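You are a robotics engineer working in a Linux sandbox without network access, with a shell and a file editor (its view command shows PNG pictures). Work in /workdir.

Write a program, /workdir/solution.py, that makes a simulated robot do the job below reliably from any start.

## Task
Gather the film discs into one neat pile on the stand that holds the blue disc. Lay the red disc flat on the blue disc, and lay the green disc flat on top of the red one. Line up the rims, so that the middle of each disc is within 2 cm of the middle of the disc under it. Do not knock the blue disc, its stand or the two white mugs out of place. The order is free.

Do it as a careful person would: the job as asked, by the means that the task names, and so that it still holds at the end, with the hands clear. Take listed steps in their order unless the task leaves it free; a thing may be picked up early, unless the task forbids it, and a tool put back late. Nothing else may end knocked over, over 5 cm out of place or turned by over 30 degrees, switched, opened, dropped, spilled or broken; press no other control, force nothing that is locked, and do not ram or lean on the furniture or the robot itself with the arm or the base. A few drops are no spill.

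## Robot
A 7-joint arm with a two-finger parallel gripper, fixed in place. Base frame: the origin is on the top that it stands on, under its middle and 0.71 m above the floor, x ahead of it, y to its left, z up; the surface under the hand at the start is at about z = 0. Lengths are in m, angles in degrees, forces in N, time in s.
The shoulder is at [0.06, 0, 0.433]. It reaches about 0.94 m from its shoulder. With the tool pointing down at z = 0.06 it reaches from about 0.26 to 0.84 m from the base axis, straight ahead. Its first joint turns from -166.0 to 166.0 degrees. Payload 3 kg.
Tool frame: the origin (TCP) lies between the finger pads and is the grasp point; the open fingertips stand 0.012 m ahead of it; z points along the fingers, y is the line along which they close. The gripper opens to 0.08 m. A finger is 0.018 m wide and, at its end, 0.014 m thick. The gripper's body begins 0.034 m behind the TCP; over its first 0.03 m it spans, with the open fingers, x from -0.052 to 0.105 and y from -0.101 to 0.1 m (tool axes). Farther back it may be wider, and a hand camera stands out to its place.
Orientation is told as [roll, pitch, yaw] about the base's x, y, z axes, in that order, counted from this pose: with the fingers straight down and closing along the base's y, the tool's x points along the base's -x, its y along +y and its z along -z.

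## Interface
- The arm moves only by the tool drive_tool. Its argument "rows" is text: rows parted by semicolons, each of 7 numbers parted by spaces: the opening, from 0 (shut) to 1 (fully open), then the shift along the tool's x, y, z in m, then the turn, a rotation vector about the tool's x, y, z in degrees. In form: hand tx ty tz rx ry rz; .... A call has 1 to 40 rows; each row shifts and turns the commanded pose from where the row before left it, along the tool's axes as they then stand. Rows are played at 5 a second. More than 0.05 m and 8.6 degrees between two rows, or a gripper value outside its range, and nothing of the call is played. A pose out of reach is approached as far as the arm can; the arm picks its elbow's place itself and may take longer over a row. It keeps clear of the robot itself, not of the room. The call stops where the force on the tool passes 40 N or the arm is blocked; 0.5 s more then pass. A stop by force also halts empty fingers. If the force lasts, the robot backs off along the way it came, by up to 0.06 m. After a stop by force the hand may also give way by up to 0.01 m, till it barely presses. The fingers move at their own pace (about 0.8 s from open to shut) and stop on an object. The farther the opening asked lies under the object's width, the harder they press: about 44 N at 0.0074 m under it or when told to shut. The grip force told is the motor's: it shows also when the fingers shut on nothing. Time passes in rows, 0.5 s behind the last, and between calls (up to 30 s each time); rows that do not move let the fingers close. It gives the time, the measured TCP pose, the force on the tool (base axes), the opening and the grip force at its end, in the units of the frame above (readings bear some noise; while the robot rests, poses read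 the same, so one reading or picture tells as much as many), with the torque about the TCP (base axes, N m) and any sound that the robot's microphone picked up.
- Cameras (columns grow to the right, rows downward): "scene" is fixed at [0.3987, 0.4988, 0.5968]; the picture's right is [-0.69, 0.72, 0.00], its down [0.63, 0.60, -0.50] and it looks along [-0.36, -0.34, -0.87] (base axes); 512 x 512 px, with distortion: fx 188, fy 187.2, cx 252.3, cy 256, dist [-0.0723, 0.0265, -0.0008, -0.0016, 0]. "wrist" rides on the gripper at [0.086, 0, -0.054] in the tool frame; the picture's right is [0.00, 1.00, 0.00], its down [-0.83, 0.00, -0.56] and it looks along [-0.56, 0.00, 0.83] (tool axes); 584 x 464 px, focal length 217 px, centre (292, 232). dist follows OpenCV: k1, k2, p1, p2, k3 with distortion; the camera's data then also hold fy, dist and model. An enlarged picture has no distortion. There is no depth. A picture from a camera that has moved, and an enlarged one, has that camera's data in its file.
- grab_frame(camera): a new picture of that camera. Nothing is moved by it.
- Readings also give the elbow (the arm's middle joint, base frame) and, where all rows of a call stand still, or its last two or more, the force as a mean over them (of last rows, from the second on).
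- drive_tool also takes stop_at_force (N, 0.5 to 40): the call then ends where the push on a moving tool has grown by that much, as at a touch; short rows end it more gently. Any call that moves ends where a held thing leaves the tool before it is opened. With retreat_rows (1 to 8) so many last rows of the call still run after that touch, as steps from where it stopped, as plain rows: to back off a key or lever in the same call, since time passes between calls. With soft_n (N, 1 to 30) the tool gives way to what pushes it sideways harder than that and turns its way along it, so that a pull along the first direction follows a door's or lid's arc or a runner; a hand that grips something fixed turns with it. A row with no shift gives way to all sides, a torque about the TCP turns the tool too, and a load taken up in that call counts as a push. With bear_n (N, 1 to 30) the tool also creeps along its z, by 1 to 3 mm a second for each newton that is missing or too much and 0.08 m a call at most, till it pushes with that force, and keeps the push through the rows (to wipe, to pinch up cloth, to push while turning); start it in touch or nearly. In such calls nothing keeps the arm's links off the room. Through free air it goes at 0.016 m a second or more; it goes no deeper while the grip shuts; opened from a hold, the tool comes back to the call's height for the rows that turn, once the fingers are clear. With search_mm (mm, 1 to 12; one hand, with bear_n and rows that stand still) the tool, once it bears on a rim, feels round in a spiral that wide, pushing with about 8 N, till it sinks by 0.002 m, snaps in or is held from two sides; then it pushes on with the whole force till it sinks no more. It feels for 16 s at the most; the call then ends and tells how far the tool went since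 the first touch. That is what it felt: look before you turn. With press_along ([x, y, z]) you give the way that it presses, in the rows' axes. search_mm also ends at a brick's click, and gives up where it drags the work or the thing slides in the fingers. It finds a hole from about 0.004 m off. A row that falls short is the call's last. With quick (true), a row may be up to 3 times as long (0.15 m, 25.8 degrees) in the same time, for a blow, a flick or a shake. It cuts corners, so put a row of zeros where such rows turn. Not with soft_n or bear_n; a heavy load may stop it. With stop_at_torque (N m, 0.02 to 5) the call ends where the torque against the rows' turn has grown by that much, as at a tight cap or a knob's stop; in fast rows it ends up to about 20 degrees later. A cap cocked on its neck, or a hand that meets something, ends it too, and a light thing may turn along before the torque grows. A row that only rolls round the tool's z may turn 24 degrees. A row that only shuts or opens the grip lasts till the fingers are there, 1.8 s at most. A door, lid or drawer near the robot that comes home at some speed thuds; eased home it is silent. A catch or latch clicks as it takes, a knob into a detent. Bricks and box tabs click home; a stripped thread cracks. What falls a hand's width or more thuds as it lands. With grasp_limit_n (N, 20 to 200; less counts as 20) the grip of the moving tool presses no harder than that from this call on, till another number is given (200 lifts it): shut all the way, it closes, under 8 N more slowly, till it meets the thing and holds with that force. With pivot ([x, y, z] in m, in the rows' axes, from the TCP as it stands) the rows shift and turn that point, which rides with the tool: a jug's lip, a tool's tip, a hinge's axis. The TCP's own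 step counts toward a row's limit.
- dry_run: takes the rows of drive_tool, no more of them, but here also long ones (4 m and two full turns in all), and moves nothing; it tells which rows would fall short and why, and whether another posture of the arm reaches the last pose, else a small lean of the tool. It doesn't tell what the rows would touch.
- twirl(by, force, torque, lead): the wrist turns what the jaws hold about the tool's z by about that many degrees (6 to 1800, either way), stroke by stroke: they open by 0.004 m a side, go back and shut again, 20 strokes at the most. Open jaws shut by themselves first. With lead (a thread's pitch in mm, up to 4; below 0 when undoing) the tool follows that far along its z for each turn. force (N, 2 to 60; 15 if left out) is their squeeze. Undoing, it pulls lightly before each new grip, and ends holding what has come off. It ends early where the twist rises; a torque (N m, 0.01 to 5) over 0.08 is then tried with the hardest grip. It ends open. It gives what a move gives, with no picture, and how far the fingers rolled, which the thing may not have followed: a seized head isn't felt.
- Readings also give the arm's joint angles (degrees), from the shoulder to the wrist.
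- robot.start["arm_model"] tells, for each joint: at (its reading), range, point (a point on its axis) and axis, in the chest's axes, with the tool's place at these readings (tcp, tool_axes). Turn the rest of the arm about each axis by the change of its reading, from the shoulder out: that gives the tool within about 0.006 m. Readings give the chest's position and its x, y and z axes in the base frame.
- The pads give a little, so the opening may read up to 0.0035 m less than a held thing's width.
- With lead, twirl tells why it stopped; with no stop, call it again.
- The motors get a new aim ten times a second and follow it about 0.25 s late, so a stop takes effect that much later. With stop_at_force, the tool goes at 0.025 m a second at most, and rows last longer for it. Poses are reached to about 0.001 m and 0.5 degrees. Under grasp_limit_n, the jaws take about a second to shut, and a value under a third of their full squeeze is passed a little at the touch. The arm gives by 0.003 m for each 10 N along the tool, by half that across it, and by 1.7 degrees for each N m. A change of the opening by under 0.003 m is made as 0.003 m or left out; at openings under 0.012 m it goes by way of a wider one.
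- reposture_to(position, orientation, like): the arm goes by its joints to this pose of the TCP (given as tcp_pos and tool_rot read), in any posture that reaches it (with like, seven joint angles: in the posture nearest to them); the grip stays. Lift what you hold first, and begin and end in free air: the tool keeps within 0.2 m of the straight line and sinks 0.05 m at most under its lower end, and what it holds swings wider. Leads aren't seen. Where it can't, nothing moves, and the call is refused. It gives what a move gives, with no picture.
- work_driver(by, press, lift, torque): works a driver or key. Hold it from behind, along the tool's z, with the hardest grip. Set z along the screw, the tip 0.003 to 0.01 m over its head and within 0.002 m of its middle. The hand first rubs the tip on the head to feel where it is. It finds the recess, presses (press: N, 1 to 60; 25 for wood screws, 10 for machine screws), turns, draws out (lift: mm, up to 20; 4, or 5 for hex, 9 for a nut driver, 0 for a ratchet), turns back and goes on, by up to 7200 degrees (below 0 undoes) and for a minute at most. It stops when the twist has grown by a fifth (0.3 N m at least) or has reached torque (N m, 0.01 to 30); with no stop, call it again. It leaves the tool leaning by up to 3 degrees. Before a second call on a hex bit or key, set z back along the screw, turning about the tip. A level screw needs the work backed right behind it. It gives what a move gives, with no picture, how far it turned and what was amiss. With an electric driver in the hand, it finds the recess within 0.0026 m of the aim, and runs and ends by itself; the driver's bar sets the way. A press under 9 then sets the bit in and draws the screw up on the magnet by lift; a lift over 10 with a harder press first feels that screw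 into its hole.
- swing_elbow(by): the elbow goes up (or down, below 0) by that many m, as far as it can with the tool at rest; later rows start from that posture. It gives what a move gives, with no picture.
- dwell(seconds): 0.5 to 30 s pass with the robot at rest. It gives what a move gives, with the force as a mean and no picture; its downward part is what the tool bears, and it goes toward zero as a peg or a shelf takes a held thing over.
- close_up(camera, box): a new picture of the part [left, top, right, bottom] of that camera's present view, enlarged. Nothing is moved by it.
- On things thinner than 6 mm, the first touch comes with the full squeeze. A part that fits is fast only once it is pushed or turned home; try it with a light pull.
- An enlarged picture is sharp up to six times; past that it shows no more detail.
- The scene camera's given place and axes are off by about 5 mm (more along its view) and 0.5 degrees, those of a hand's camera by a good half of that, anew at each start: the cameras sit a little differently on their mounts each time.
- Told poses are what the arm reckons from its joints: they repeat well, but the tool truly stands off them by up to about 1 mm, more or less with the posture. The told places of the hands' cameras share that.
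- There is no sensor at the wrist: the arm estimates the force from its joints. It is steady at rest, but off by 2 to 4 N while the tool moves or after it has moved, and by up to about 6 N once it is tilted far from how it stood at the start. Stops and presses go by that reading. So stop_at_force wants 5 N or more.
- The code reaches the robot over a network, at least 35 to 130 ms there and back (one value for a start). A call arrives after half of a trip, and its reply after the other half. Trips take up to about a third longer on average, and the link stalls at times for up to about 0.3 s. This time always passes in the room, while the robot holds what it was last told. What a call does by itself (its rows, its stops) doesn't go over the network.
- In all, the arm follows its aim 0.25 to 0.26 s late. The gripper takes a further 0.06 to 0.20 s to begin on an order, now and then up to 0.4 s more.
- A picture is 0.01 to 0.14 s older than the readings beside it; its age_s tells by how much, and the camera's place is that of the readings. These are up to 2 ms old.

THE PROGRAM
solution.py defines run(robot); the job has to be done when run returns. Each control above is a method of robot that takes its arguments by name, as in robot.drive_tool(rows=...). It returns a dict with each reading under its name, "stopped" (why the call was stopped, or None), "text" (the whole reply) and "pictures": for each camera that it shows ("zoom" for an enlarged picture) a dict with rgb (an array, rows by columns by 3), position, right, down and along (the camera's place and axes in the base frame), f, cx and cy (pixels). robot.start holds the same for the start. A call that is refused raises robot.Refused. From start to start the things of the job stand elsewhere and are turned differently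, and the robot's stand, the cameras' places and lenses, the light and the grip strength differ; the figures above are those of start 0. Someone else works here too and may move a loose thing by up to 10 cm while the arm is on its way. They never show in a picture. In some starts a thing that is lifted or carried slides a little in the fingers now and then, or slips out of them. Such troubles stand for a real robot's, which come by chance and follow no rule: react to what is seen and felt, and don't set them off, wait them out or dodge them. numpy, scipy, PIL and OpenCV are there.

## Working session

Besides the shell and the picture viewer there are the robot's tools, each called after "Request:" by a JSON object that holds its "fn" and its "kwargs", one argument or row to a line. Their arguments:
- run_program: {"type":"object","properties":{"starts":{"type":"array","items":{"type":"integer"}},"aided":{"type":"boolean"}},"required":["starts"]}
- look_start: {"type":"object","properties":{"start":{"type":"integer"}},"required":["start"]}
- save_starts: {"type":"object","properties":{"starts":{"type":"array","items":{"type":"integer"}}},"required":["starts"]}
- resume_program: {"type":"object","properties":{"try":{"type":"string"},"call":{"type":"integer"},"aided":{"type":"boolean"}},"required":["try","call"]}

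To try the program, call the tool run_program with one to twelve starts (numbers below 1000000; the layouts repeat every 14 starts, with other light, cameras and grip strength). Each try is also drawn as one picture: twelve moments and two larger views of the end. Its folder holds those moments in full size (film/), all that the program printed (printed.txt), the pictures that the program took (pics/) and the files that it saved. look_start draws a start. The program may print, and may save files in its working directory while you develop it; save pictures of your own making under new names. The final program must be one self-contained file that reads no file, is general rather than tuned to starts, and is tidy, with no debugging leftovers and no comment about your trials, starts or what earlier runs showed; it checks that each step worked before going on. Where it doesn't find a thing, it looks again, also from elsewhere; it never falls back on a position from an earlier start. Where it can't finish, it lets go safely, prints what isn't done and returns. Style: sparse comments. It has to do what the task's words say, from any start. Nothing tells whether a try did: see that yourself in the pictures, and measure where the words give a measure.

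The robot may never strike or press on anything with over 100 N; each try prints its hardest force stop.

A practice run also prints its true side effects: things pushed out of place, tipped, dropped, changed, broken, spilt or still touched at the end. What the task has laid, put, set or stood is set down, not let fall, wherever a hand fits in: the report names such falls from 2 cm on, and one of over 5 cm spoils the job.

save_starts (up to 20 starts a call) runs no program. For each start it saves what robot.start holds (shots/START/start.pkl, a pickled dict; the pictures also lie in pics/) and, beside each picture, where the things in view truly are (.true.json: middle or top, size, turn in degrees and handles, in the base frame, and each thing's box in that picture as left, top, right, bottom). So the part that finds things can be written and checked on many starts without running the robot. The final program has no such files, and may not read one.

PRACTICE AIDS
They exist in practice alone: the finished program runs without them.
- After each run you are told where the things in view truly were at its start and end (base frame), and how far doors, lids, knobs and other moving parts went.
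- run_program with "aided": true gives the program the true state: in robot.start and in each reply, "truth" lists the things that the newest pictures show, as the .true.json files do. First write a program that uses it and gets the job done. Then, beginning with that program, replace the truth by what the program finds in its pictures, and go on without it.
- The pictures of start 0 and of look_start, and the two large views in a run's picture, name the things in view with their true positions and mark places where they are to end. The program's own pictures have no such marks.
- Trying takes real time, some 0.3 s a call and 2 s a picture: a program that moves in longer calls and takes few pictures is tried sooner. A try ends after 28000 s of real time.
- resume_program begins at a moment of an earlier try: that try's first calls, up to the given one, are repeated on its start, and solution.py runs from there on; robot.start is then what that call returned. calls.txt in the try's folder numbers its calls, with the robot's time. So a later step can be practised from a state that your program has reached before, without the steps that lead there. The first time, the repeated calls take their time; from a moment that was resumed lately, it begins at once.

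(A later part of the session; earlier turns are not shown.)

Request:
{"fn": "run_program", "kwargs": {
  "starts": [1,3,4,5,9,13,17,19],
  "aided": true
}}

```text
start 1: the program ran to its end; ended at 269 s after 187 calls; force stops 0; side effects: disc tipped; picture: runs/053_start1/film.png
truly, at the start (base frame, m): film disc middle [0.038, 0.74, 0.096], turned -45.0 degrees; film disc middle [0.438, 0.552, 0.023], turned -45.0 degrees; film disc middle [0.516, 0.262, 0.096], turned -45.0 degrees; first disc stand middle [0.438, 0.552, 0.017], turned -45.0 degrees; mug middle [0.529, 0.274, 0.048], turned 45.0 degrees; mug middle [0.051, 0.752, 0.048], turned 45.0 degrees
truly, at the end (base frame, m): 
Not done: the red disc on the blue one and the green disc on the red one (the finger missed the hole of the red disc).

start 3: the program ran to its end; ended at 184 s after 179 calls; force stops 0; side effects: none; picture: runs/053_start3/film.png
truly, at the start (base frame, m): film disc middle [0.206, 0.643, 0.096], turned -45.0 degrees; film disc middle [0.438, 0.622, 0.023], turned -45.0 degrees; film disc middle [0.516, 0.332, 0.096], turned -45.0 degrees; mug middle [0.529, 0.345, 0.048], turned 45.0 degrees; first disc stand middle [0.438, 0.622, 0.017], turned -45.0 degrees; mug middle [0.218, 0.655, 0.048], turned 45.0 degrees
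truly, at the end (base frame, m): film disc middle [0.439, 0.622, 0.024], turned -46.0 degrees; film disc middle [0.439, 0.622, 0.023], turned -45.0 degrees; film disc middle [0.439, 0.622, 0.026], turned 65.0 degrees; first disc stand middle [0.438, 0.622, 0.017], turned -45.0 degrees; mug middle [0.218, 0.655, 0.048], turned 45.0 degrees; mug middle [0.529, 0.346, 0.048], turned 44.0 degrees
The red and the green disc lie flat on the blue one.

start 4: the program ran to its end; ended at 161 s after 174 calls; force stops 0; side effects: none; picture: runs/053_start4/film.png
truly, at the start (base frame, m): film disc middle [0.175, 0.6, 0.096], turned -45.0 degrees; film disc middle [0.544, 0.587, 0.023], turned -45.0 degrees; film disc middle [0.622, 0.297, 0.096], turned -45.0 degrees; mug middle [0.635, 0.31, 0.048], turned 45.0 degrees
truly, at the end (base frame, m): film disc middle [0.545, 0.587, 0.024], turned -55.0 degrees; film disc middle [0.544, 0.586, 0.023], turned -45.0 degrees; film disc middle [0.544, 0.587, 0.026], turned -54.0 degrees; first disc stand middle [0.544, 0.587, 0.017], turned -45.0 degrees; mug middle [0.635, 0.31, 0.048], turned 45.0 degrees; mug middle [0.188, 0.612, 0.048], turned 45.0 degrees
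The red and the green disc lie flat on the blue one.

start 5: the program ran to its end; ended at 166 s after 174 calls; force stops 0; side effects: disc tipped; disc was dropped, not set down; film disc was let fall 15 cm into its place; picture: runs/053_start5/film.png
truly, at the start (base frame, m): film disc middle [0.061, 0.485, 0.096], turned -45.0 degrees; film disc middle [0.474, 0.516, 0.023], turned -45.0 degrees; film disc middle [0.551, 0.226, 0.096], turned -45.0 degrees; mug middle [0.073, 0.498, 0.048], turned 45.0 degrees
truly, at the end (base frame, m): film disc middle [0.472, 0.514, 0.024], turned -86.0 degrees; film disc middle [0.472, 0.514, 0.023], turned -42.0 degrees; film disc middle [0.472, 0.515, 0.026], turned -6.0 degrees; first disc stand middle [0.47, 0.514, 0.017], turned -45.0 degrees; mug middle [0.564, 0.239, 0.048], turned 45.0 degrees; mug middle [0.073, 0.498, 0.048], turned 45.0 degrees
The red and the green disc lie flat on the blue one.

start 9: the program ran to its end; ended at 199 s after 144 calls; force stops 0; side effects: disc tipped; disc was dropped, not set down; film disc was let fall 20 cm into its place; picture: runs/053_start9/film.png
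truly, at the start (base frame, m): film disc middle [0.058, 0.79, 0.096], turned -45.0 degrees; film disc middle [0.474, 0.587, 0.023], turned -45.0 degrees; film disc middle [0.551, 0.297, 0.096], turned -45.0 degrees
truly, at the end (base frame, m): 
Not done: the red disc on the blue one and the green disc on the red one (the finger missed the hole of the red disc).

start 13: the program ran to its end; ended at 290 s after 260 calls; force stops 1, the hardest at 40 N; side effects: none; picture: runs/053_start13/film.png
truly, at the start (base frame, m): film disc middle [0.092, 0.587, 0.096], turned -45.0 degrees; film disc middle [0.438, 0.552, 0.023], turned -45.0 degrees; film disc middle [0.516, 0.262, 0.096], turned -45.0 degrees; mug middle [0.104, 0.6, 0.048], turned 45.0 degrees
truly, at the end (base frame, m): film disc middle [0.439, 0.552, 0.024], turned -69.0 degrees; film disc middle [0.438, 0.552, 0.023], turned -45.0 degrees; film disc middle [0.439, 0.552, 0.026], turned 162.0 degrees; first disc stand middle [0.438, 0.552, 0.017], turned -45.0 degrees; mug middle [0.529, 0.274, 0.048], turned 45.0 degrees; mug middle [0.104, 0.6, 0.048], turned 45.0 degrees
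The red and the green disc lie flat on the blue one.

start 17: the program ran to its end; ended at 56 s after 73 calls; force stops 0; side effects: disc tipped; disc was dropped, not set down; disc doesn't lie flat; film disc was let fall 18 cm into its place; picture: runs/053_start17/film.png
truly, at the start (base frame, m): film disc middle [0.206, 0.643, 0.096], turned -45.0 degrees; film disc middle [0.438, 0.622, 0.023], turned -45.0 degrees; film disc middle [0.516, 0.333, 0.096], turned -45.0 degrees; mug middle [0.529, 0.345, 0.048], turned 45.0 degrees; first disc stand middle [0.438, 0.622, 0.017], turned -45.0 degrees
truly, at the end (base frame, m): film disc middle [0.36, 0.655, 0.017], turned -56.0 degrees; film disc middle [0.439, 0.621, 0.023], turned -68.0 degrees; film disc middle [0.516, 0.333, 0.096], turned -45.0 degrees; mug middle [0.218, 0.656, 0.048], turned 45.0 degrees; first disc stand middle [0.438, 0.622, 0.017], turned -45.0 degrees; mug middle [0.529, 0.345, 0.048], turned 45.0 degrees
Not done: the red disc on the blue one and the green disc on the red one (the disc has fallen where the hand can't get at it).

start 19: the program ran to its end; ended at 149 s after 174 calls; force stops 0; side effects: none; picture: runs/053_start19/film.png
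truly, at the start (base frame, m): film disc middle [0.061, 0.485, 0.096], turned -45.0 degrees; film disc middle [0.474, 0.516, 0.023], turned -45.0 degrees; film disc middle [0.551, 0.226, 0.096], turned -45.0 degrees; mug middle [0.564, 0.239, 0.048], turned 45.0 degrees
truly, at the end (base frame, m): film disc middle [0.474, 0.517, 0.024], turned -64.0 degrees; film disc middle [0.474, 0.516, 0.023], turned -45.0 degrees; film disc middle [0.475, 0.518, 0.026], turned 23.0 degrees; first disc stand middle [0.474, 0.516, 0.017], turned -45.0 degrees; mug middle [0.564, 0.239, 0.048], turned 45.0 degrees; mug middle [0.073, 0.498, 0.048], turned 45.0 degrees
The red and the green disc lie flat on the blue one.
```

```bash
cd /workdir; ls; ls runs | tail -12; wc -l main.py; for s in 13 1 9; do echo "== $s"; grep -E "^inspect|TROUBLE|FAULT|nudge|hook|!!|depth|joints now" runs/053_start$s/log.txt | cut -c1-220 | head -40; cat runs/053_start$s/printed.txt | tail -5; done
```

```text
drop.py
e57.py
e_drop.py
e_grip.py
e_hook.py
e_hook2.py
exp.py
exp_aided.py
exp_tail.py
far.pkl
fault.py
kin.py
lib0.py
lib1.py
log.txt
m.png
m1.png
m_scene.png
m_wrist.png
main.py
main_v1.py
main_v2.py
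main_v3.py
main_v4.py
main_v5.py
main_v6.py
mk.sh
mont.py
mrec.py
near.pkl
pics
recl.py
runs
shots
show.py
sm.py
solution.py
start0
stop.py
summ.py
t0.png
t13.png
t2.py
t3.py
t4.png
t5.png
t6.png
t_bare.py
t_far0.py
t_far1.py
t_far2.py
t_far3.py
t_far4.py
t_far5.py
t_far6.py
t_far7.py
t_fit.py
t_near0.py
t_near1.py
t_rough.py
tmp.png
vis.py
vis2.py
z4.py
052_start16
052_start3
052_start4
052_start5
053_start1
053_start13
053_start17
053_start19
053_start3
053_start4
053_start5
053_start9
901 main.py
== 13
inspect red height 70.7 tilt 0.2 apart 346.5 red 6.9
inspect red height 0.8 tilt 0.1 apart 0.6 red 44.3
inspect green height 69.1 tilt 0.2 apart 300.2 green 46.8
FAULT drop at row 2 of 7
!! clock: 60.0 | tcp_pos: [0.4174, 0.46, 0.2143] | tool_rot: [-66.8, 1.6, 100.0] | force: [-2.3, -0.3, 5.1] | torque: [-0.1, 0.28, -0.06] | grip_width: 0.0126 | grasp_force: 0.1 | joint angles: [54.3, 25.8, 8.5, 129.7, -
TROUBLE dropped
inspect green height -28.0 tilt 0.2 apart 208.5 bare 70.7
   nudge {'bear_n': 5} [542.6 408.8  15.2] lean 0 [-106.3   28.5    0. ]
inspect green height -28.2 tilt 0.4 apart 151.8 bare 97.2
   option hook (-60, 1)
   depth 2.1:0.9/12
   depth -1.0:-0.4/10
   hooked 0.0484 17.8
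!! clock: 114.2 | tcp_pos: [0.4378, 0.3641, 0.0316] | tool_rot: [0.4, 45.1, 166.0] | force: [-2.4, -0.1, 2.1] | torque: [0.21, -0.04, 0.0] | grip_width: 0.044 | grasp_force: 0.0 | joint angles: [53.4, 46.7, -1.9, 119.5, 
TROUBLE the arm was stopped (stopped in row 6: the held thing left the tool; the commanded pose is now the measured one)
inspect green height -28.4 tilt 0.6 apart 156.2 bare 122.7
   option hook (-60, 1)
   depth 2.0:0.7/10
   depth -0.4:-0.3/8
   hooked 0.0484 18.9
!! clock: 142.3 | tcp_pos: [0.4724, 0.3015, 0.1341] | tool_rot: [-0.5, 45.1, 173.4] | force: [-0.6, -0.2, 2.8] | torque: [0.13, 0.27, -0.09] | grip_width: 0.0437 | grasp_force: 0.2 | joint angles: [53.9, 28.6, -13.1, 132
inspect green height -27.9 tilt 0.2 apart 203.8 bare 151.8
   nudge {'bear_n': 5} [448.  377.6  15.2] lean 0 [-58.   15.5   0. ]
inspect green height -28.2 tilt 0.4 apart 187.5 bare 175.2
   option hook (-30, -1)
   depth 3.5:0.1/13
   depth -0.3:0.4/11
!! clock: 191.7 | tcp_pos: [0.4207, 0.3981, 0.0148] | tool_rot: [0.3, 45.0, -165.2] | force: [-2.5, 0.1, 5.4] | torque: [-0.07, 0.02, 0.03] | grip_width: 0.0599 | grasp_force: 0.2 | joint angles: [76.9, 53.7, -23.2, 115.
TROUBLE the arm was stopped (stopped in row 4: the force on the tool passed its limit at 40 N (the readings are from after the stop); the commanded pose is now the measured one)
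inspect green height -28.3 tilt 0.4 apart 188.1 bare 200.0
   option hook (-90, 1)
   depth 1.6:0.0/10
   depth -0.0:-0.4/8
   depth -1.2:-0.3/10
   depth -0.1:-0.2/9
   depth -1.8:0.5/9
   depth 0.6:-0.2/8
   depth -2.7:0.4/13
   depth 0.8:-0.2/10
   depth 0.7:-0.2/11
The red and the green disc lie flat on the blue one.
== 1
inspect red height 70.5 tilt 0.2 apart 442.3 red 5.6
FAULT drop at row 8 of 11
!! clock: 19.6 | tcp_pos: [0.392, 0.5441, 0.2118] | tool_rot: [-60.8, -0.3, 100.6] | force: [-0.2, 3.1, 1.6] | torque: [-0.28, 0.09, -0.42] | grip_width: 0.013 | grasp_force: 0.1 | joint angles: [84.6, 33.2, -19.3, 116.5
TROUBLE dropped
inspect red height -14.1 tilt 14.4 apart 98.7 bare 32.4
   nudge {} [538.5 488.2  11.9] lean 0 [-95.3 -55.    0. ]
inspect red height -13.6 tilt 12.3 apart 104.1 bare 57.7
   nudge {} [458.3 459.9  17.1] lean 24 [-110.    0.    0.]
inspect red height -13.3 tilt 13.9 apart 104.5 bare 83.5
   nudge {} [327.9 611.3  13.3] lean 0 [  -0. -110.    0.]
inspect red height -12.9 tilt 12.8 apart 104.6 bare 109.9
   nudge {} [467.3 459.2  14.8] lean 0 [-110.    0.    0.]
inspect red height -28.1 tilt 0.3 apart 125.9 bare 135.1
   option hook (-30, -1)
   depth 2.8:2.2/1
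   depth -0.5:1.9/3
   depth -0.3:2.1/0
   depth -0.2:1.0/0
   hooked 0.0438 0.0
TROUBLE the finger missed the hole of the red disc
inspect red height -28.1 tilt 0.4 apart 126.3 bare 165.5
   option hook (-30, 1)
   depth 2.5:2.2/1
   depth -0.3:1.8/2
   depth -0.9:1.7/0
   depth 0.2:2.1/1
   depth -1.8:2.8/1
   depth 1.1:2.0/2
   depth -2.4:2.5/1
   depth 1.9:2.1/2
   depth 0.5:2.3/1
   hooked 0.0438 0.0
TROUBLE the finger missed the hole of the red disc
inspect red height -28.1 tilt 0.3 apart 126.6 bare 211.0
   option hook (0, -1)
   depth 3.4:1.8/2
   depth 0.3:2.2/1
   depth -0.6:1.8/3
   depth 1.2:1.4/2
   hooked 0.0442 0.0
Not done: the red disc on the blue one and the green disc on the red one (the finger missed the hole of the red disc).
== 9
inspect red height 70.8 tilt 0.1 apart 461.4 red 7.0
FAULT drop at row 4 of 12
!! clock: 22.3 | tcp_pos: [0.2584, 0.6521, 0.2193] | tool_rot: [-70.0, -1.7, 114.5] | force: [1.2, 0.1, -3.5] | torque: [0.28, -0.15, -0.02] | grip_width: 0.0129 | grasp_force: 0.0 | joint angles: [101.9, 40.0, -21.6, 10
TROUBLE dropped
inspect red height -31.4 tilt 0.2 apart 247.4 bare 33.6
   option hook (-30, 1)
   depth 2.9:5.5/-1
   depth 0.5:5.9/-1
   depth -0.3:5.3/0
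   depth 0.9:5.4/-2
   depth -1.4:5.7/0
   depth 2.3:5.2/-0
   depth -1.9:6.0/-1
   depth 2.1:5.3/-1
   depth 0.3:5.4/-1
   hooked 0.0439 0.0
TROUBLE the finger missed the hole of the red disc
inspect red height -31.3 tilt 0.1 apart 247.5 bare 80.1
   option hook (0, -1)
   depth 3.4:5.2/-0
   depth -0.1:5.0/0
   depth -0.4:5.5/0
   depth 0.6:5.4/0
   depth -1.7:5.4/-0
   depth 1.5:6.0/0
   depth -2.3:5.3/0
   depth 1.6:4.9/1
   hooked 0.0454 0.1
TROUBLE the finger missed the hole of the red disc
inspect red height -31.6 tilt 0.2 apart 247.6 bare 126.4
   option hook (0, 1)
   depth 3.1:5.3/-1
   depth -0.9:5.7/1
   depth -0.5:5.9/0
   depth 0.8:5.2/0
   depth -1.5:5.8/0
   depth 1.3:5.1/2
   hooked 0.0454 0.1
TROUBLE the finger missed the hole of the red disc
inspect red height -31.7 tilt 0.2 apart 247.7 bare 166.0
Not done: the red disc on the blue one and the green disc on the red one (the finger missed the hole of the red disc).
```

```bash
cd /workdir; sed -n 1,460p main.py
```

```text
"""Takes the red and then the green film disc off their mugs and piles them on the blue disc.

A disc is pinched by its overhanging rim. Its far edge is set on the pile, and the lower finger
then lets the near edge down, so that the hole passes over the stand's spindle. A disc that has
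fallen is lifted by its hole and rim and set back on its mug.
"""
from contextlib import suppress
from itertools import product

import cv2
import numpy as np
from scipy.ndimage import map_coordinates
from scipy.optimize import least_squares
from scipy.spatial.transform import Rotation
import pickle  # dbg
np.set_printoptions(precision=1, suppress=True, linewidth=200)  # dbg
LOG = open("log.txt", "w") if __name__ != "main" else None  # dbg
REC, FAULT = [], {}  # dbg
def log(*a): LOG and (LOG.write(" ".join(map(str, a)) + "\n"), LOG.flush())  # dbg

UP = np.array([0.0, 0.0, 1.0])
TOOL_AT_REST = np.diag([-1.0, 1.0, -1.0])
DISC_R, LABEL_R, HUB_R, HOLE_R, DISC_T = 0.06, 0.0585, 0.01875, 0.0075, 0.002
STAND_HEIGHT = 0.022
BARE = "bare"  # the face without a label
FULL_OPENING, PART_OPENING = 0.08, 0.06
PICK_DIP, LAY_DIP = 8, 29  # degrees by which the fingers point below the level
GRASP_R = 0.051  # TCP to the disc's middle; any deeper and the lower finger meets the mug
LANDING = 0.053  # where the far edge is set down, from the pile's middle; beyond the rim it would slide off
FAR_EDGE = 0.058  # where it is pushed to, so that the hole meets the spindle
RUN_UP = 0.008  # between the fingers and the rim that they are to push
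PAD_CORNER = np.array([-0.009, 0.0, -0.005])
HAND_BALLS = [(0, 0.065, -0.07, 0.042), (0, -0.065, -0.07, 0.042), (0, 0, -0.07, 0.052),
              (0.08, 0, -0.07, 0.045), (0, 0, -0.15, 0.055)]  # x, y, z in the tool frame, and radius


class Trouble(Exception):
    pass


def unit(v):
    return v / np.linalg.norm(v, axis=-1, keepdims=True)


def level(heading):
    return np.array([np.cos(np.radians(heading)), np.sin(np.radians(heading)), 0.0])


def heading_of(v):
    return np.degrees(np.arctan2(v[1], v[0]))


def bearing(point):
    return heading_of(point - [0.06, 0, 0])


def apart(a, b):
    return np.linalg.norm((a - b)[:2])


def tilt_of(normal):
    return np.degrees(np.arctan2(np.hypot(*normal[:2]), normal[2]))


def lowest_edge(top, normal):
    return top[2] - DISC_T - DISC_R * np.hypot(*normal[:2])


# Pictures

class View:
    """A picture with its camera; mount is the camera's shift and turn in its own axes."""

    def __init__(self, picture, mount):
        self.rgb = np.asarray(picture["rgb"], np.float32)
        self.size = np.array(self.rgb.shape[1::-1])
        self.told_pos = np.array(picture["position"], float)
        self.told_axes = np.array([picture["right"], picture["down"], picture["along"]], float).T
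        self.f = picture["f"]
        self.K = np.array([[self.f, 0, picture["cx"] - 0.5],
                           [0, picture.get("fy", self.f), picture["cy"] - 0.5], [0, 0, 1]])
        self.dist = np.array(picture.get("dist", np.zeros(5)), float)
        self.correct(mount)

    def correct(self, mount):
        self.pos = self.told_pos + self.told_axes @ mount[:3]
        self.axes = self.told_axes @ Rotation.from_rotvec(mount[3:]).as_matrix()

    def local(self, points):
        return (points - self.pos) @ self.axes

    def project(self, points):
        q = self.local(points)
        flat = q[..., :2] / np.maximum(q[..., 2:], 1e-4)
        if self.dist.any():
            q = np.c_[np.clip(flat.reshape(-1, 2), -2, 2), np.ones(flat.size // 2)]
            return cv2.projectPoints(q, np.zeros(3), np.zeros(3), self.K, self.dist)[0].reshape(flat.shape)
        return flat * np.diag(self.K)[:2] + self.K[:2, 2]

    def rays(self, pixels):
        flat = cv2.undistortPoints(np.reshape(pixels, (-1, 1, 2)).astype(float), self.K, self.dist)[:, 0]
        return unit(np.c_[flat, np.ones(len(flat))] @ self.axes.T)

    def inside(self, pixels, margin=0):
        return ((pixels >= margin) & (pixels <= self.size - 1 - margin)).all(-1)


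def sample(image, pixels):
    return map_coordinates(image, [pixels[..., 1], pixels[..., 0]], order=1, mode="nearest")


def tint(rgb, colour):
    """How strongly each pixel has a face's colour, and the mask of those that clearly do."""
    rgb = cv2.GaussianBlur(rgb, (0, 0), 0.7)
    r, g, b = np.moveaxis(rgb, -1, 0)
    if colour == BARE:
        chroma = np.ptp(rgb, axis=-1)
        return 255 - chroma, (chroma < 6 + 0.15 * rgb.max(-1)).astype(np.float32)
    if colour == "red":
        strength, share = r - g - 2 * np.maximum(g - b, 0) - np.maximum(b - g, 0), 0.14
    elif colour == "green":
        strength, share = g - np.maximum(r, b), 0.06
    else:
        strength, share = b - np.maximum(r, g), 0.12
    return strength, (strength > 6 + share * rgb.max(-1)).astype(np.float32)


def ring(centre, normal, radius, angles):
    a = unit(np.cross([0.0, 1.0, 0.0], normal))
    b = np.cross(normal, a)
    return centre + np.reshape(radius, (-1, 1)) * (np.outer(np.cos(angles), a) + np.outer(np.sin(angles), b))


def rough_discs(view, colour):
    """Middles of the level discs that blobs of this colour could be, the likeliest first."""
    mask = cv2.morphologyEx(tint(view.rgb, colour)[1], cv2.MORPH_CLOSE, np.ones((3, 3)))
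    if colour == BARE:  # parts it from the stand's thin grey rim
        brush = cv2.getStructuringElement(cv2.MORPH_ELLIPSE, (int(0.03 * view.f) * 2 + 1,) * 2)
        mask = cv2.morphologyEx(mask.astype(np.uint8), cv2.MORPH_OPEN, brush).astype(np.float32)
    angles = np.linspace(0, 2 * np.pi, 36, endpoint=False)
    rng = np.random.default_rng(0)
    found = []
    for outline in cv2.findContours(mask.astype(np.uint8), cv2.RETR_EXTERNAL, cv2.CHAIN_APPROX_NONE)[0]:
        pixels = outline[view.inside(outline[:, 0], 1), 0]
        if len(pixels) < 20 or cv2.contourArea(outline) < 30:
            continue
        rays = view.rays(pixels[:: 1 + len(pixels) // 200])
        if rays[:, 2].max() > -0.05:
            continue
        flat = rays[:, :2] / -rays[:, 2:]
        slack = np.maximum(-1 / (view.f * rays[:, 2]), 0.012 * np.ptp(flat, axis=0).max())
        terms = np.c_[2 * flat, np.ones(len(flat))]
        best = np.zeros(len(flat), bool)
        for draw in range(62):
            chosen = rng.choice(len(flat), 3, replace=False) if draw < 60 else best
            x = np.linalg.lstsq(terms[chosen], (flat[chosen] ** 2).sum(1), rcond=None)[0]
            radius = np.sqrt(max(x[2] + x[:2] @ x[:2], 1e-9))
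            near = np.abs(np.linalg.norm(flat - x[:2], axis=1) - radius) < slack
            if near.sum() > best.sum():
                best = near
        centre = view.pos + np.r_[x[:2], -1.0] * LABEL_R / radius
        if -0.1 < centre[2] < 0.25 and 0.2 < np.hypot(*centre[:2]) < 1.15:
            within, beyond = (sample(mask, view.project(ring(centre, UP, k * LABEL_R, angles))).mean()
                              for k in (0.8, 1.3))
            found.append((best.mean() * within * (1 - beyond), centre))
    return [centre for score, centre in sorted(found, key=lambda item: -item[0]) if score > 0.2]


def twin(eye, centre, normal):
    """The other pose in which a disc shows the same outline."""
    inward = DISC_R * unit(np.cross(normal, np.cross(eye - centre, normal)))
    axis = unit(unit(centre + inward - eye) + unit(centre - inward - eye))
    flip = 2 * np.outer(axis, axis) - np.eye(3)
    return eye + flip @ (centre - eye), flip @ normal


def fit_disc(view, colour, centre, expected, reach):
    """Fits the outer and inner edge of the upper face. Gives its middle and normal, or None."""
    strength, mask = tint(view.rgb, colour)
    angles = np.r_[np.arange(120) / 120, np.arange(40) / 40] * 2 * np.pi
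    outer = np.arange(160) < 120
    radii = np.where(outer, DISC_R, HOLE_R) if colour == BARE else np.where(outer, LABEL_R, HUB_R)
    scale = view.f / np.linalg.norm(centre - view.pos)
    normal = expected

    def pose(x):
        return centre + x[:3], unit(normal + np.r_[x[3:], 0])

    def misses(x):
        return ((view.project(ring(*pose(x), radii[ok], angles[ok])) - edges[ok]) * across[ok]).sum(1)

    for share in (1, 1, 0.5, 0.25, 0):
        span = int(max(share * reach * scale, 4))
        points = view.project(ring(centre, normal, radii, angles))
        across = unit((view.project(ring(centre, normal, radii, angles + 0.01)) - points)[:, ::-1] * [1, -1])
        off_face = view.project(ring(centre, normal, radii + np.where(outer, 1e-3, -1e-3), angles)) - points
        across *= np.sign((across * off_face).sum(1))[:, None]
        steps = np.arange(-span - 3, span + 3.01, 0.5)
        grid = points[:, None] + steps[:, None] * across[:, None]
        profile, coloured = np.maximum(sample(strength, grid), 0), sample(mask, grid) > 0.5
        if colour == BARE:
            shades = np.array([sample(channel, grid[~outer]) for channel in np.moveaxis(view.rgb, -1, 0)])
            profile[~outer] = -np.abs(shades - shades[..., :3].mean(-1, keepdims=True)).max(0)
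            coloured[~outer] = profile[~outer] > 0.5 * profile[~outer].min(1, keepdims=True)
        drop = (profile[:, :-12] - profile[:, 12:]) * (coloured[:, :-12] & ~coloured[:, 12:])
        at = drop.argmax(1)
        window = np.take_along_axis(profile, at[:, None] + np.arange(13), 1)
        left = (window - window[:, -1:]) / np.maximum(window[:, :1] - window[:, -1:], 1e-3)
        edges = points + across * (steps[at] + 0.5 * np.clip(left, 0, 1).sum(1) - 0.25)[:, None]
        ok = (drop.max(1) > 6) & view.inside(edges, 4)
        if (ok & outer).sum() < 35:
            return None
        x = least_squares(lambda x: np.r_[misses(x), 10 * (pose(x)[1] - expected)], np.zeros(5), loss="cauchy",
                          f_scale=max(0.6, span / 8), x_scale=[1e-3] * 3 + [0.02] * 2).x
        close = np.abs(misses(x)) < max(1.0, 0.0004 * scale)
        centre, normal = max(pose(x), twin(view.pos, *pose(x)), key=lambda found: found[1] @ expected)
    on_outer, on_inner = (close & outer[ok]).sum(), (close & ~outer[ok]).sum()
    fit_disc.info = int(on_outer), int(on_inner)  # dbg
    return (centre, normal) if on_outer >= 60 and (on_inner >= 14 or colour != BARE) else None


def calibrate(sightings):
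    """The wrist camera's mount error that best explains level discs seen from several poses."""
    keys = sorted({sighting[0] for sighting in sightings})
    rows = [np.c_[np.diag([1 / 0.003] * 3 + [1 / 0.006] * 3), np.zeros((6, 3 * len(keys)))]]
    values = [np.zeros(6)]
    for key, position, axes, centre, normal in sightings:
        place = -np.kron([k == key for k in keys], np.eye(3))
        noise = 0.0025 * np.linalg.norm(centre)
        rows += [np.c_[axes, axes @ np.cross(centre, np.eye(3)), place] / noise,
                 np.c_[np.zeros((3, 3)), axes @ np.cross(normal, np.eye(3)), 0 * place][:2] / 0.006]
        values += [-(position + axes @ centre) / noise, -(axes @ normal)[:2] / 0.006]
    return np.linalg.lstsq(np.vstack(rows), np.concatenate(values), rcond=None)[0][:6]


def handle_headings(view, top):
    """The headings in which something pale, like the mug's handle, juts out under a disc."""
    rgb = cv2.GaussianBlur(view.rgb, (0, 0), 1.0) + 4
    pale = rgb.min(-1) / rgb.max(-1)
    headings = np.arange(0, 360, 3)
    points = np.array([ring(top - depth * UP, UP, 0.072, np.radians(headings)) for depth in (0.03, 0.04, 0.05)])
    crossing = points + (view.pos - points) * (top[2] - points[..., 2:]) / (view.pos[2] - points[..., 2:])
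    seen = (np.linalg.norm(crossing - top, axis=-1) > DISC_R + 0.002).all(0)
    paleness = sample(pale, view.project(points)).mean(0)
    peak = paleness - np.maximum(np.roll(paleness, 5), np.roll(paleness, -5))
    return headings[seen & (peak > 0.12)]


def bar_end(view, column, slack, rows):
    """The pixel where a disc's edge, an upright bar that runs along these rows, ends; and how clearly."""
    image = np.log(cv2.GaussianBlur(view.rgb, (0, 0), 0.8) + 8)
    half = int(round(DISC_T / 2 * view.f / 0.123))
    columns = int(column) + np.arange(-slack, slack + 1)

    def crisp(way, axis):
        short, long = (np.roll(image, -n, axis) - np.roll(image, n, axis) for n in (2 * way, 6 * way))
        return 1.5 * short - 0.5 * long

    tip = cv2.blur(crisp(rows[1] - rows[0], 0).mean(-1), (2 * half - 7, 1))[rows][:, columns]
    edges = cv2.dilate(np.abs(cv2.blur(crisp(1, 1), (1, 11))).max(-1), np.ones((1, 7)))[rows]
    edges = np.minimum(edges / max(0.2, 2.5 * np.median(edges[:, columns])), 1)
    sides = (edges[:, columns - half] + edges[:, columns + half]) / 2
    score = 0.02 * np.cumsum(sides - 0.6, 0) + np.minimum(tip, 0.4)
    row, at = np.unravel_index(score.argmax(), score.shape)
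    return np.array([columns[at], rows[row]]), score.max()


class Eyes:
    def __init__(self, robot, start_pose):
        self.robot = robot
        self.mounts = {"wrist": np.zeros(6), "scene": np.zeros(6)}
        first = View(robot.start["pictures"]["wrist"], self.mounts["wrist"])
        self.tool_in_camera = first.local(start_pose[0]), first.axes.T @ start_pose[1]
        self.sightings = []
        self.tops = {}
        self.faces = {colour: colour for colour in ("red", "green", "blue")}
        self.moves = dict.fromkeys(self.faces, 0)
        self.last_view = None

    def frame(self, camera):
        return View(self.robot.grab_frame(camera=camera)["pictures"][camera], self.mounts[camera])

    def zoom(self, camera, frame, middle, half):
        half = np.minimum(half * frame.size / frame.size.min(), (frame.size - 1) / 2)
        middle = np.clip(middle, half, frame.size - 1 - half)
        box = [int(v) for v in np.r_[middle - half, middle + half]]
        reply = self.robot.close_up(camera=camera, box=box)
        REC.append(dict(pic=reply["pictures"]["zoom"], mount=self.mounts[camera], camera=camera, truth=reply.get("truth")))  # dbg
        self.truth = [(np.array(t["centre"]), t["tilt"]) for t in reply.get("truth") or [] if t["name"] == "film disc"]  # dbg
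        return View(reply["pictures"]["zoom"], self.mounts[camera])

    def sight(self, colour, guess=None, normal=UP, camera="wrist"):
        """Measures a disc from where the camera is. Gives (middle of its top, normal), or None."""
        frame, face = self.frame(camera), self.faces[colour]
        for seed in ([] if guess is None else [guess]) + rough_discs(frame, face)[:3]:
            if frame.local(seed)[2] < 0.03 or not frame.inside(frame.project(seed)):
                continue
            rim = frame.project(ring(seed, normal, DISC_R, np.arange(24) * np.pi / 12))
            half = max(0.7 * np.ptp(rim, axis=0).max(), 40)
            view = self.zoom(camera, frame, (rim.min(0) + rim.max(0)) / 2, half)
            fit = fit_disc(view, face, seed, normal, 0.008)
            for centre in [] if fit else rough_discs(view, face)[:2]:
                fit = fit or fit_disc(view, face, centre, UP, 0.012)
            REC[-1].update(colour=face, seed=seed, normal=normal, fit=fit)  # dbg
            if fit:
                return self.note(colour, camera, view, *fit)
        log("   not seen", face, camera)  # dbg
        return None

    def spot(self, colour, camera="wrist"):
        """Looks all over the picture for a disc; one that has been moved may lie either way up."""
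        for face in (colour, BARE) if self.moves[colour] else (colour,):
            self.faces[colour] = face
            fit = self.sight(colour, camera=camera)
            if fit:
                return fit
        self.faces[colour] = colour
        return None

    def note(self, colour, camera, view, top, normal):
        if camera == "wrist":
            if colour in self.tops and np.linalg.norm(top - self.tops[colour]) > 0.016:
                self.moves[colour] += 1
            if tilt_of(normal) < 2 and self.faces[colour] != BARE:
                own_top, own_normal = view.local(top), normal @ view.axes
                key = colour, self.moves[colour]
                self.sightings.append((key, view.told_pos, view.told_axes, own_top, own_normal))
                self.mounts[camera] = calibrate(self.sightings)
                view.correct(self.mounts[camera])
                top, normal = view.pos + view.axes @ own_top, view.axes @ own_normal
        self.tops[colour] = top
        self.last_view = view
        log("   saw", self.faces[colour], camera, top * 1000, "tilt %.1f" % tilt_of(normal), fit_disc.info, "mount", self.mounts[camera][:3] * 1000, *[("err", (top - c - 0.001 * UP) * 1000, t) for c, t in sorted(self.truth, key=lambda t: np.linalg.norm(t[0] - top))[:1]])  # dbg
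        return top, normal

    def tool_pose(self, view):
        return view.told_pos + view.told_axes @ self.tool_in_camera[0], view.told_axes @ self.tool_in_camera[1]

    def held(self, known):
        """The pinched disc's middle in the tool frame, from the two ends of its edge, and whether both showed."""
        frame = self.frame("wrist")
        position, axes = self.tool_pose(frame)
        spot = position + axes @ [0.058, 0, 0.065]
        view = self.zoom("wrist", frame, frame.project(spot), 48)
        end, score = bar_end(view, view.project(spot)[0], 24, np.arange(view.size[1] - 8, 8, -1))
        log("   far", *end, "%.2f" % score)  # dbg
        REC[-1].update(kind="far", pose=(position, axes))  # dbg
        if score < 0.7:
            return known, False
        position, axes = self.tool_pose(view)
        eye, far = (view.pos - position) @ axes, view.rays(end)[0] @ axes
        base = eye + DISC_R * unit(np.cross(far, [0, 1, 0]))

        spot = position + axes @ (PAD_CORNER + [0, eye[1] + 0.123 * far[1], 0])
        view = self.zoom("wrist", frame, frame.project(spot), 48)
        column, pad_row = view.project(spot).astype(int)
        end, score = bar_end(view, column, 10, pad_row + np.arange(-10, 150))
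        log("   near", end[0] - column, end[1] - pad_row, "%.2f" % score)  # dbg
        REC[-1].update(kind="near", pose=(position, axes))  # dbg
        near = view.rays(end)[0] @ self.tool_pose(view)[1]
        length = DISC_R / np.tan(np.arccos(near @ far) / 2)
        hidden = end[1] < pad_row + 14
        if hidden:
            # The near end is behind the pads, so the disc has slid straight out or swung sideways.
            # Too long a guess sets it down short, which can be put right.
            slid, swung = (known - base)[::2] / far[::2]
            slid = min(slid, (0.066 - base[2]) / far[2]) if slid < swung + 0.03 else swung
            length = max(length, slid, swung)
        centre = base + length * far
        log("   held", centre * 1000, "known %.1f" % (known[0] * 1000), *[("true", (c - position) @ axes * 1000) for c, t in self.truth if t > 20])  # dbg
        return (centre, not hidden) if 0.045 < centre[2] < 0.072 else (known, False)


# Poses

def hand_axes(heading, dip, side):
    """Fingers along the heading and dipped; side is 1 for the camera on their left, -1 on their right."""
    cos, sin = np.cos(np.radians(dip)), np.sin(np.radians(dip))
    z, y = cos * level(heading) - sin * UP, side * (sin * level(heading) + cos * UP)
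    return np.array([np.cross(y, z), y, z]).T


def leaning_axes(heading, lean):
    """Fingers down, their tips swung towards the heading, and the camera ahead of them."""
    z, y = np.sin(np.radians(lean)) * level(heading) - np.cos(np.radians(lean)) * UP, level(heading - 90)
    return np.array([np.cross(y, z), y, z]).T


def above(top):
    return top - 0.03 * level(bearing(top)) + 0.17 * UP, hand_axes(bearing(top) + 90, 90, 1)


def neutral(position):
    """Over this place or as near as is easy: fingers down, and the wrist in the middle of its range."""
    radius = np.hypot(*position[:2])
    position = np.r_[position[:2] * np.clip(radius, 0.4, 0.7) / radius, 0.27]
    return position, hand_axes(bearing(position) + 135, 90, 1)


def moved(pose, offset):
    return pose[0] + offset, pose[1]


def pick_poses(top, heading, side):
    """Two poses to look from, the one before the rim, and the grasp."""
    ahead, axes = level(heading), hand_axes(heading, PICK_DIP, side)
    grasp = top + 0.057 * ahead - (0.057 + GRASP_R) * axes[:, 2], axes
    return [(top - 0.09 * ahead + 0.11 * UP, hand_axes(heading, 45, side)),
            (top - 0.10 * ahead + 0.07 * UP, axes), moved(grasp, -0.04 * ahead), grasp]


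def lay_pose(pile, heading, side, held, gap):
    """Holds the disc's far edge that gap over the pile."""
    axes = hand_axes(heading, LAY_DIP, side)
    return pile + gap * UP + LANDING * level(heading) - axes @ (held + [0, 0, DISC_R]), axes


def hook_corner(side):
    return np.array([-0.009, -side * (PART_OPENING / 2 + 0.0065), 0.012])


def hook_pose(top, swing, side):
    """With the fingers part open, the corner of one is in the hole and the other is beside the rim."""
    axes = leaning_axes(bearing(top) + swing, 45)
    return top - DISC_T * UP - axes @ hook_corner(side), axes


def push_poses(top, way, height):
    """The shut fingers, upright or leaning, stand just behind a disc's rim and reach down to that height."""
    ahead, left = level(bearing(top)), level(bearing(top) + 90)
    corner = 0.007 * np.clip(4 * way @ ahead, -1, 1) * ahead + 0.0115 * np.clip(4 * way @ left, -1, 1) * left
    for lean in (0, 12, 24, 34):
        axes = leaning_axes(bearing(top), lean)
        tip = np.r_[top[:2], height + 0.009 * np.sin(np.radians(lean))] - (DISC_R + RUN_UP) * way - corner
        yield tip - 0.012 * axes[:, 2], axes


def drag_poses(top):
    """The shut fingers stand upright just over a disc's face."""
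    for heading, swing in product(range(0, 360, 45), range(0, -271, -45)):
        yield top + 0.04 * level(heading) + 0.014 * UP, leaning_axes(bearing(top) + swing, 0)


def crowding(pose, tops, wrist_radius=0.1):
    """By how much the hand lacks a good clearance from what stands at these discs' places."""
    balls = np.array(HAND_BALLS + [(0, 0, -0.25, wrist_radius)])
    centres = pose[0] + balls[:, :3] @ pose[1].T
    gap = 0.015
    for top in tops:
        beside = np.maximum(np.linalg.norm((centres - top)[:, :2], axis=1) - 0.065, 0)
        over = np.maximum(centres[:, 2] - top[2] - 0.005, 0)
        gap = min(gap, (np.hypot(beside, over) - balls[:, 3]).min())
    return 0.015 - gap


class Arm:
    def __init__(self, robot):
        self.robot = robot
        self.opening = 1.0
        self.holding = False
```

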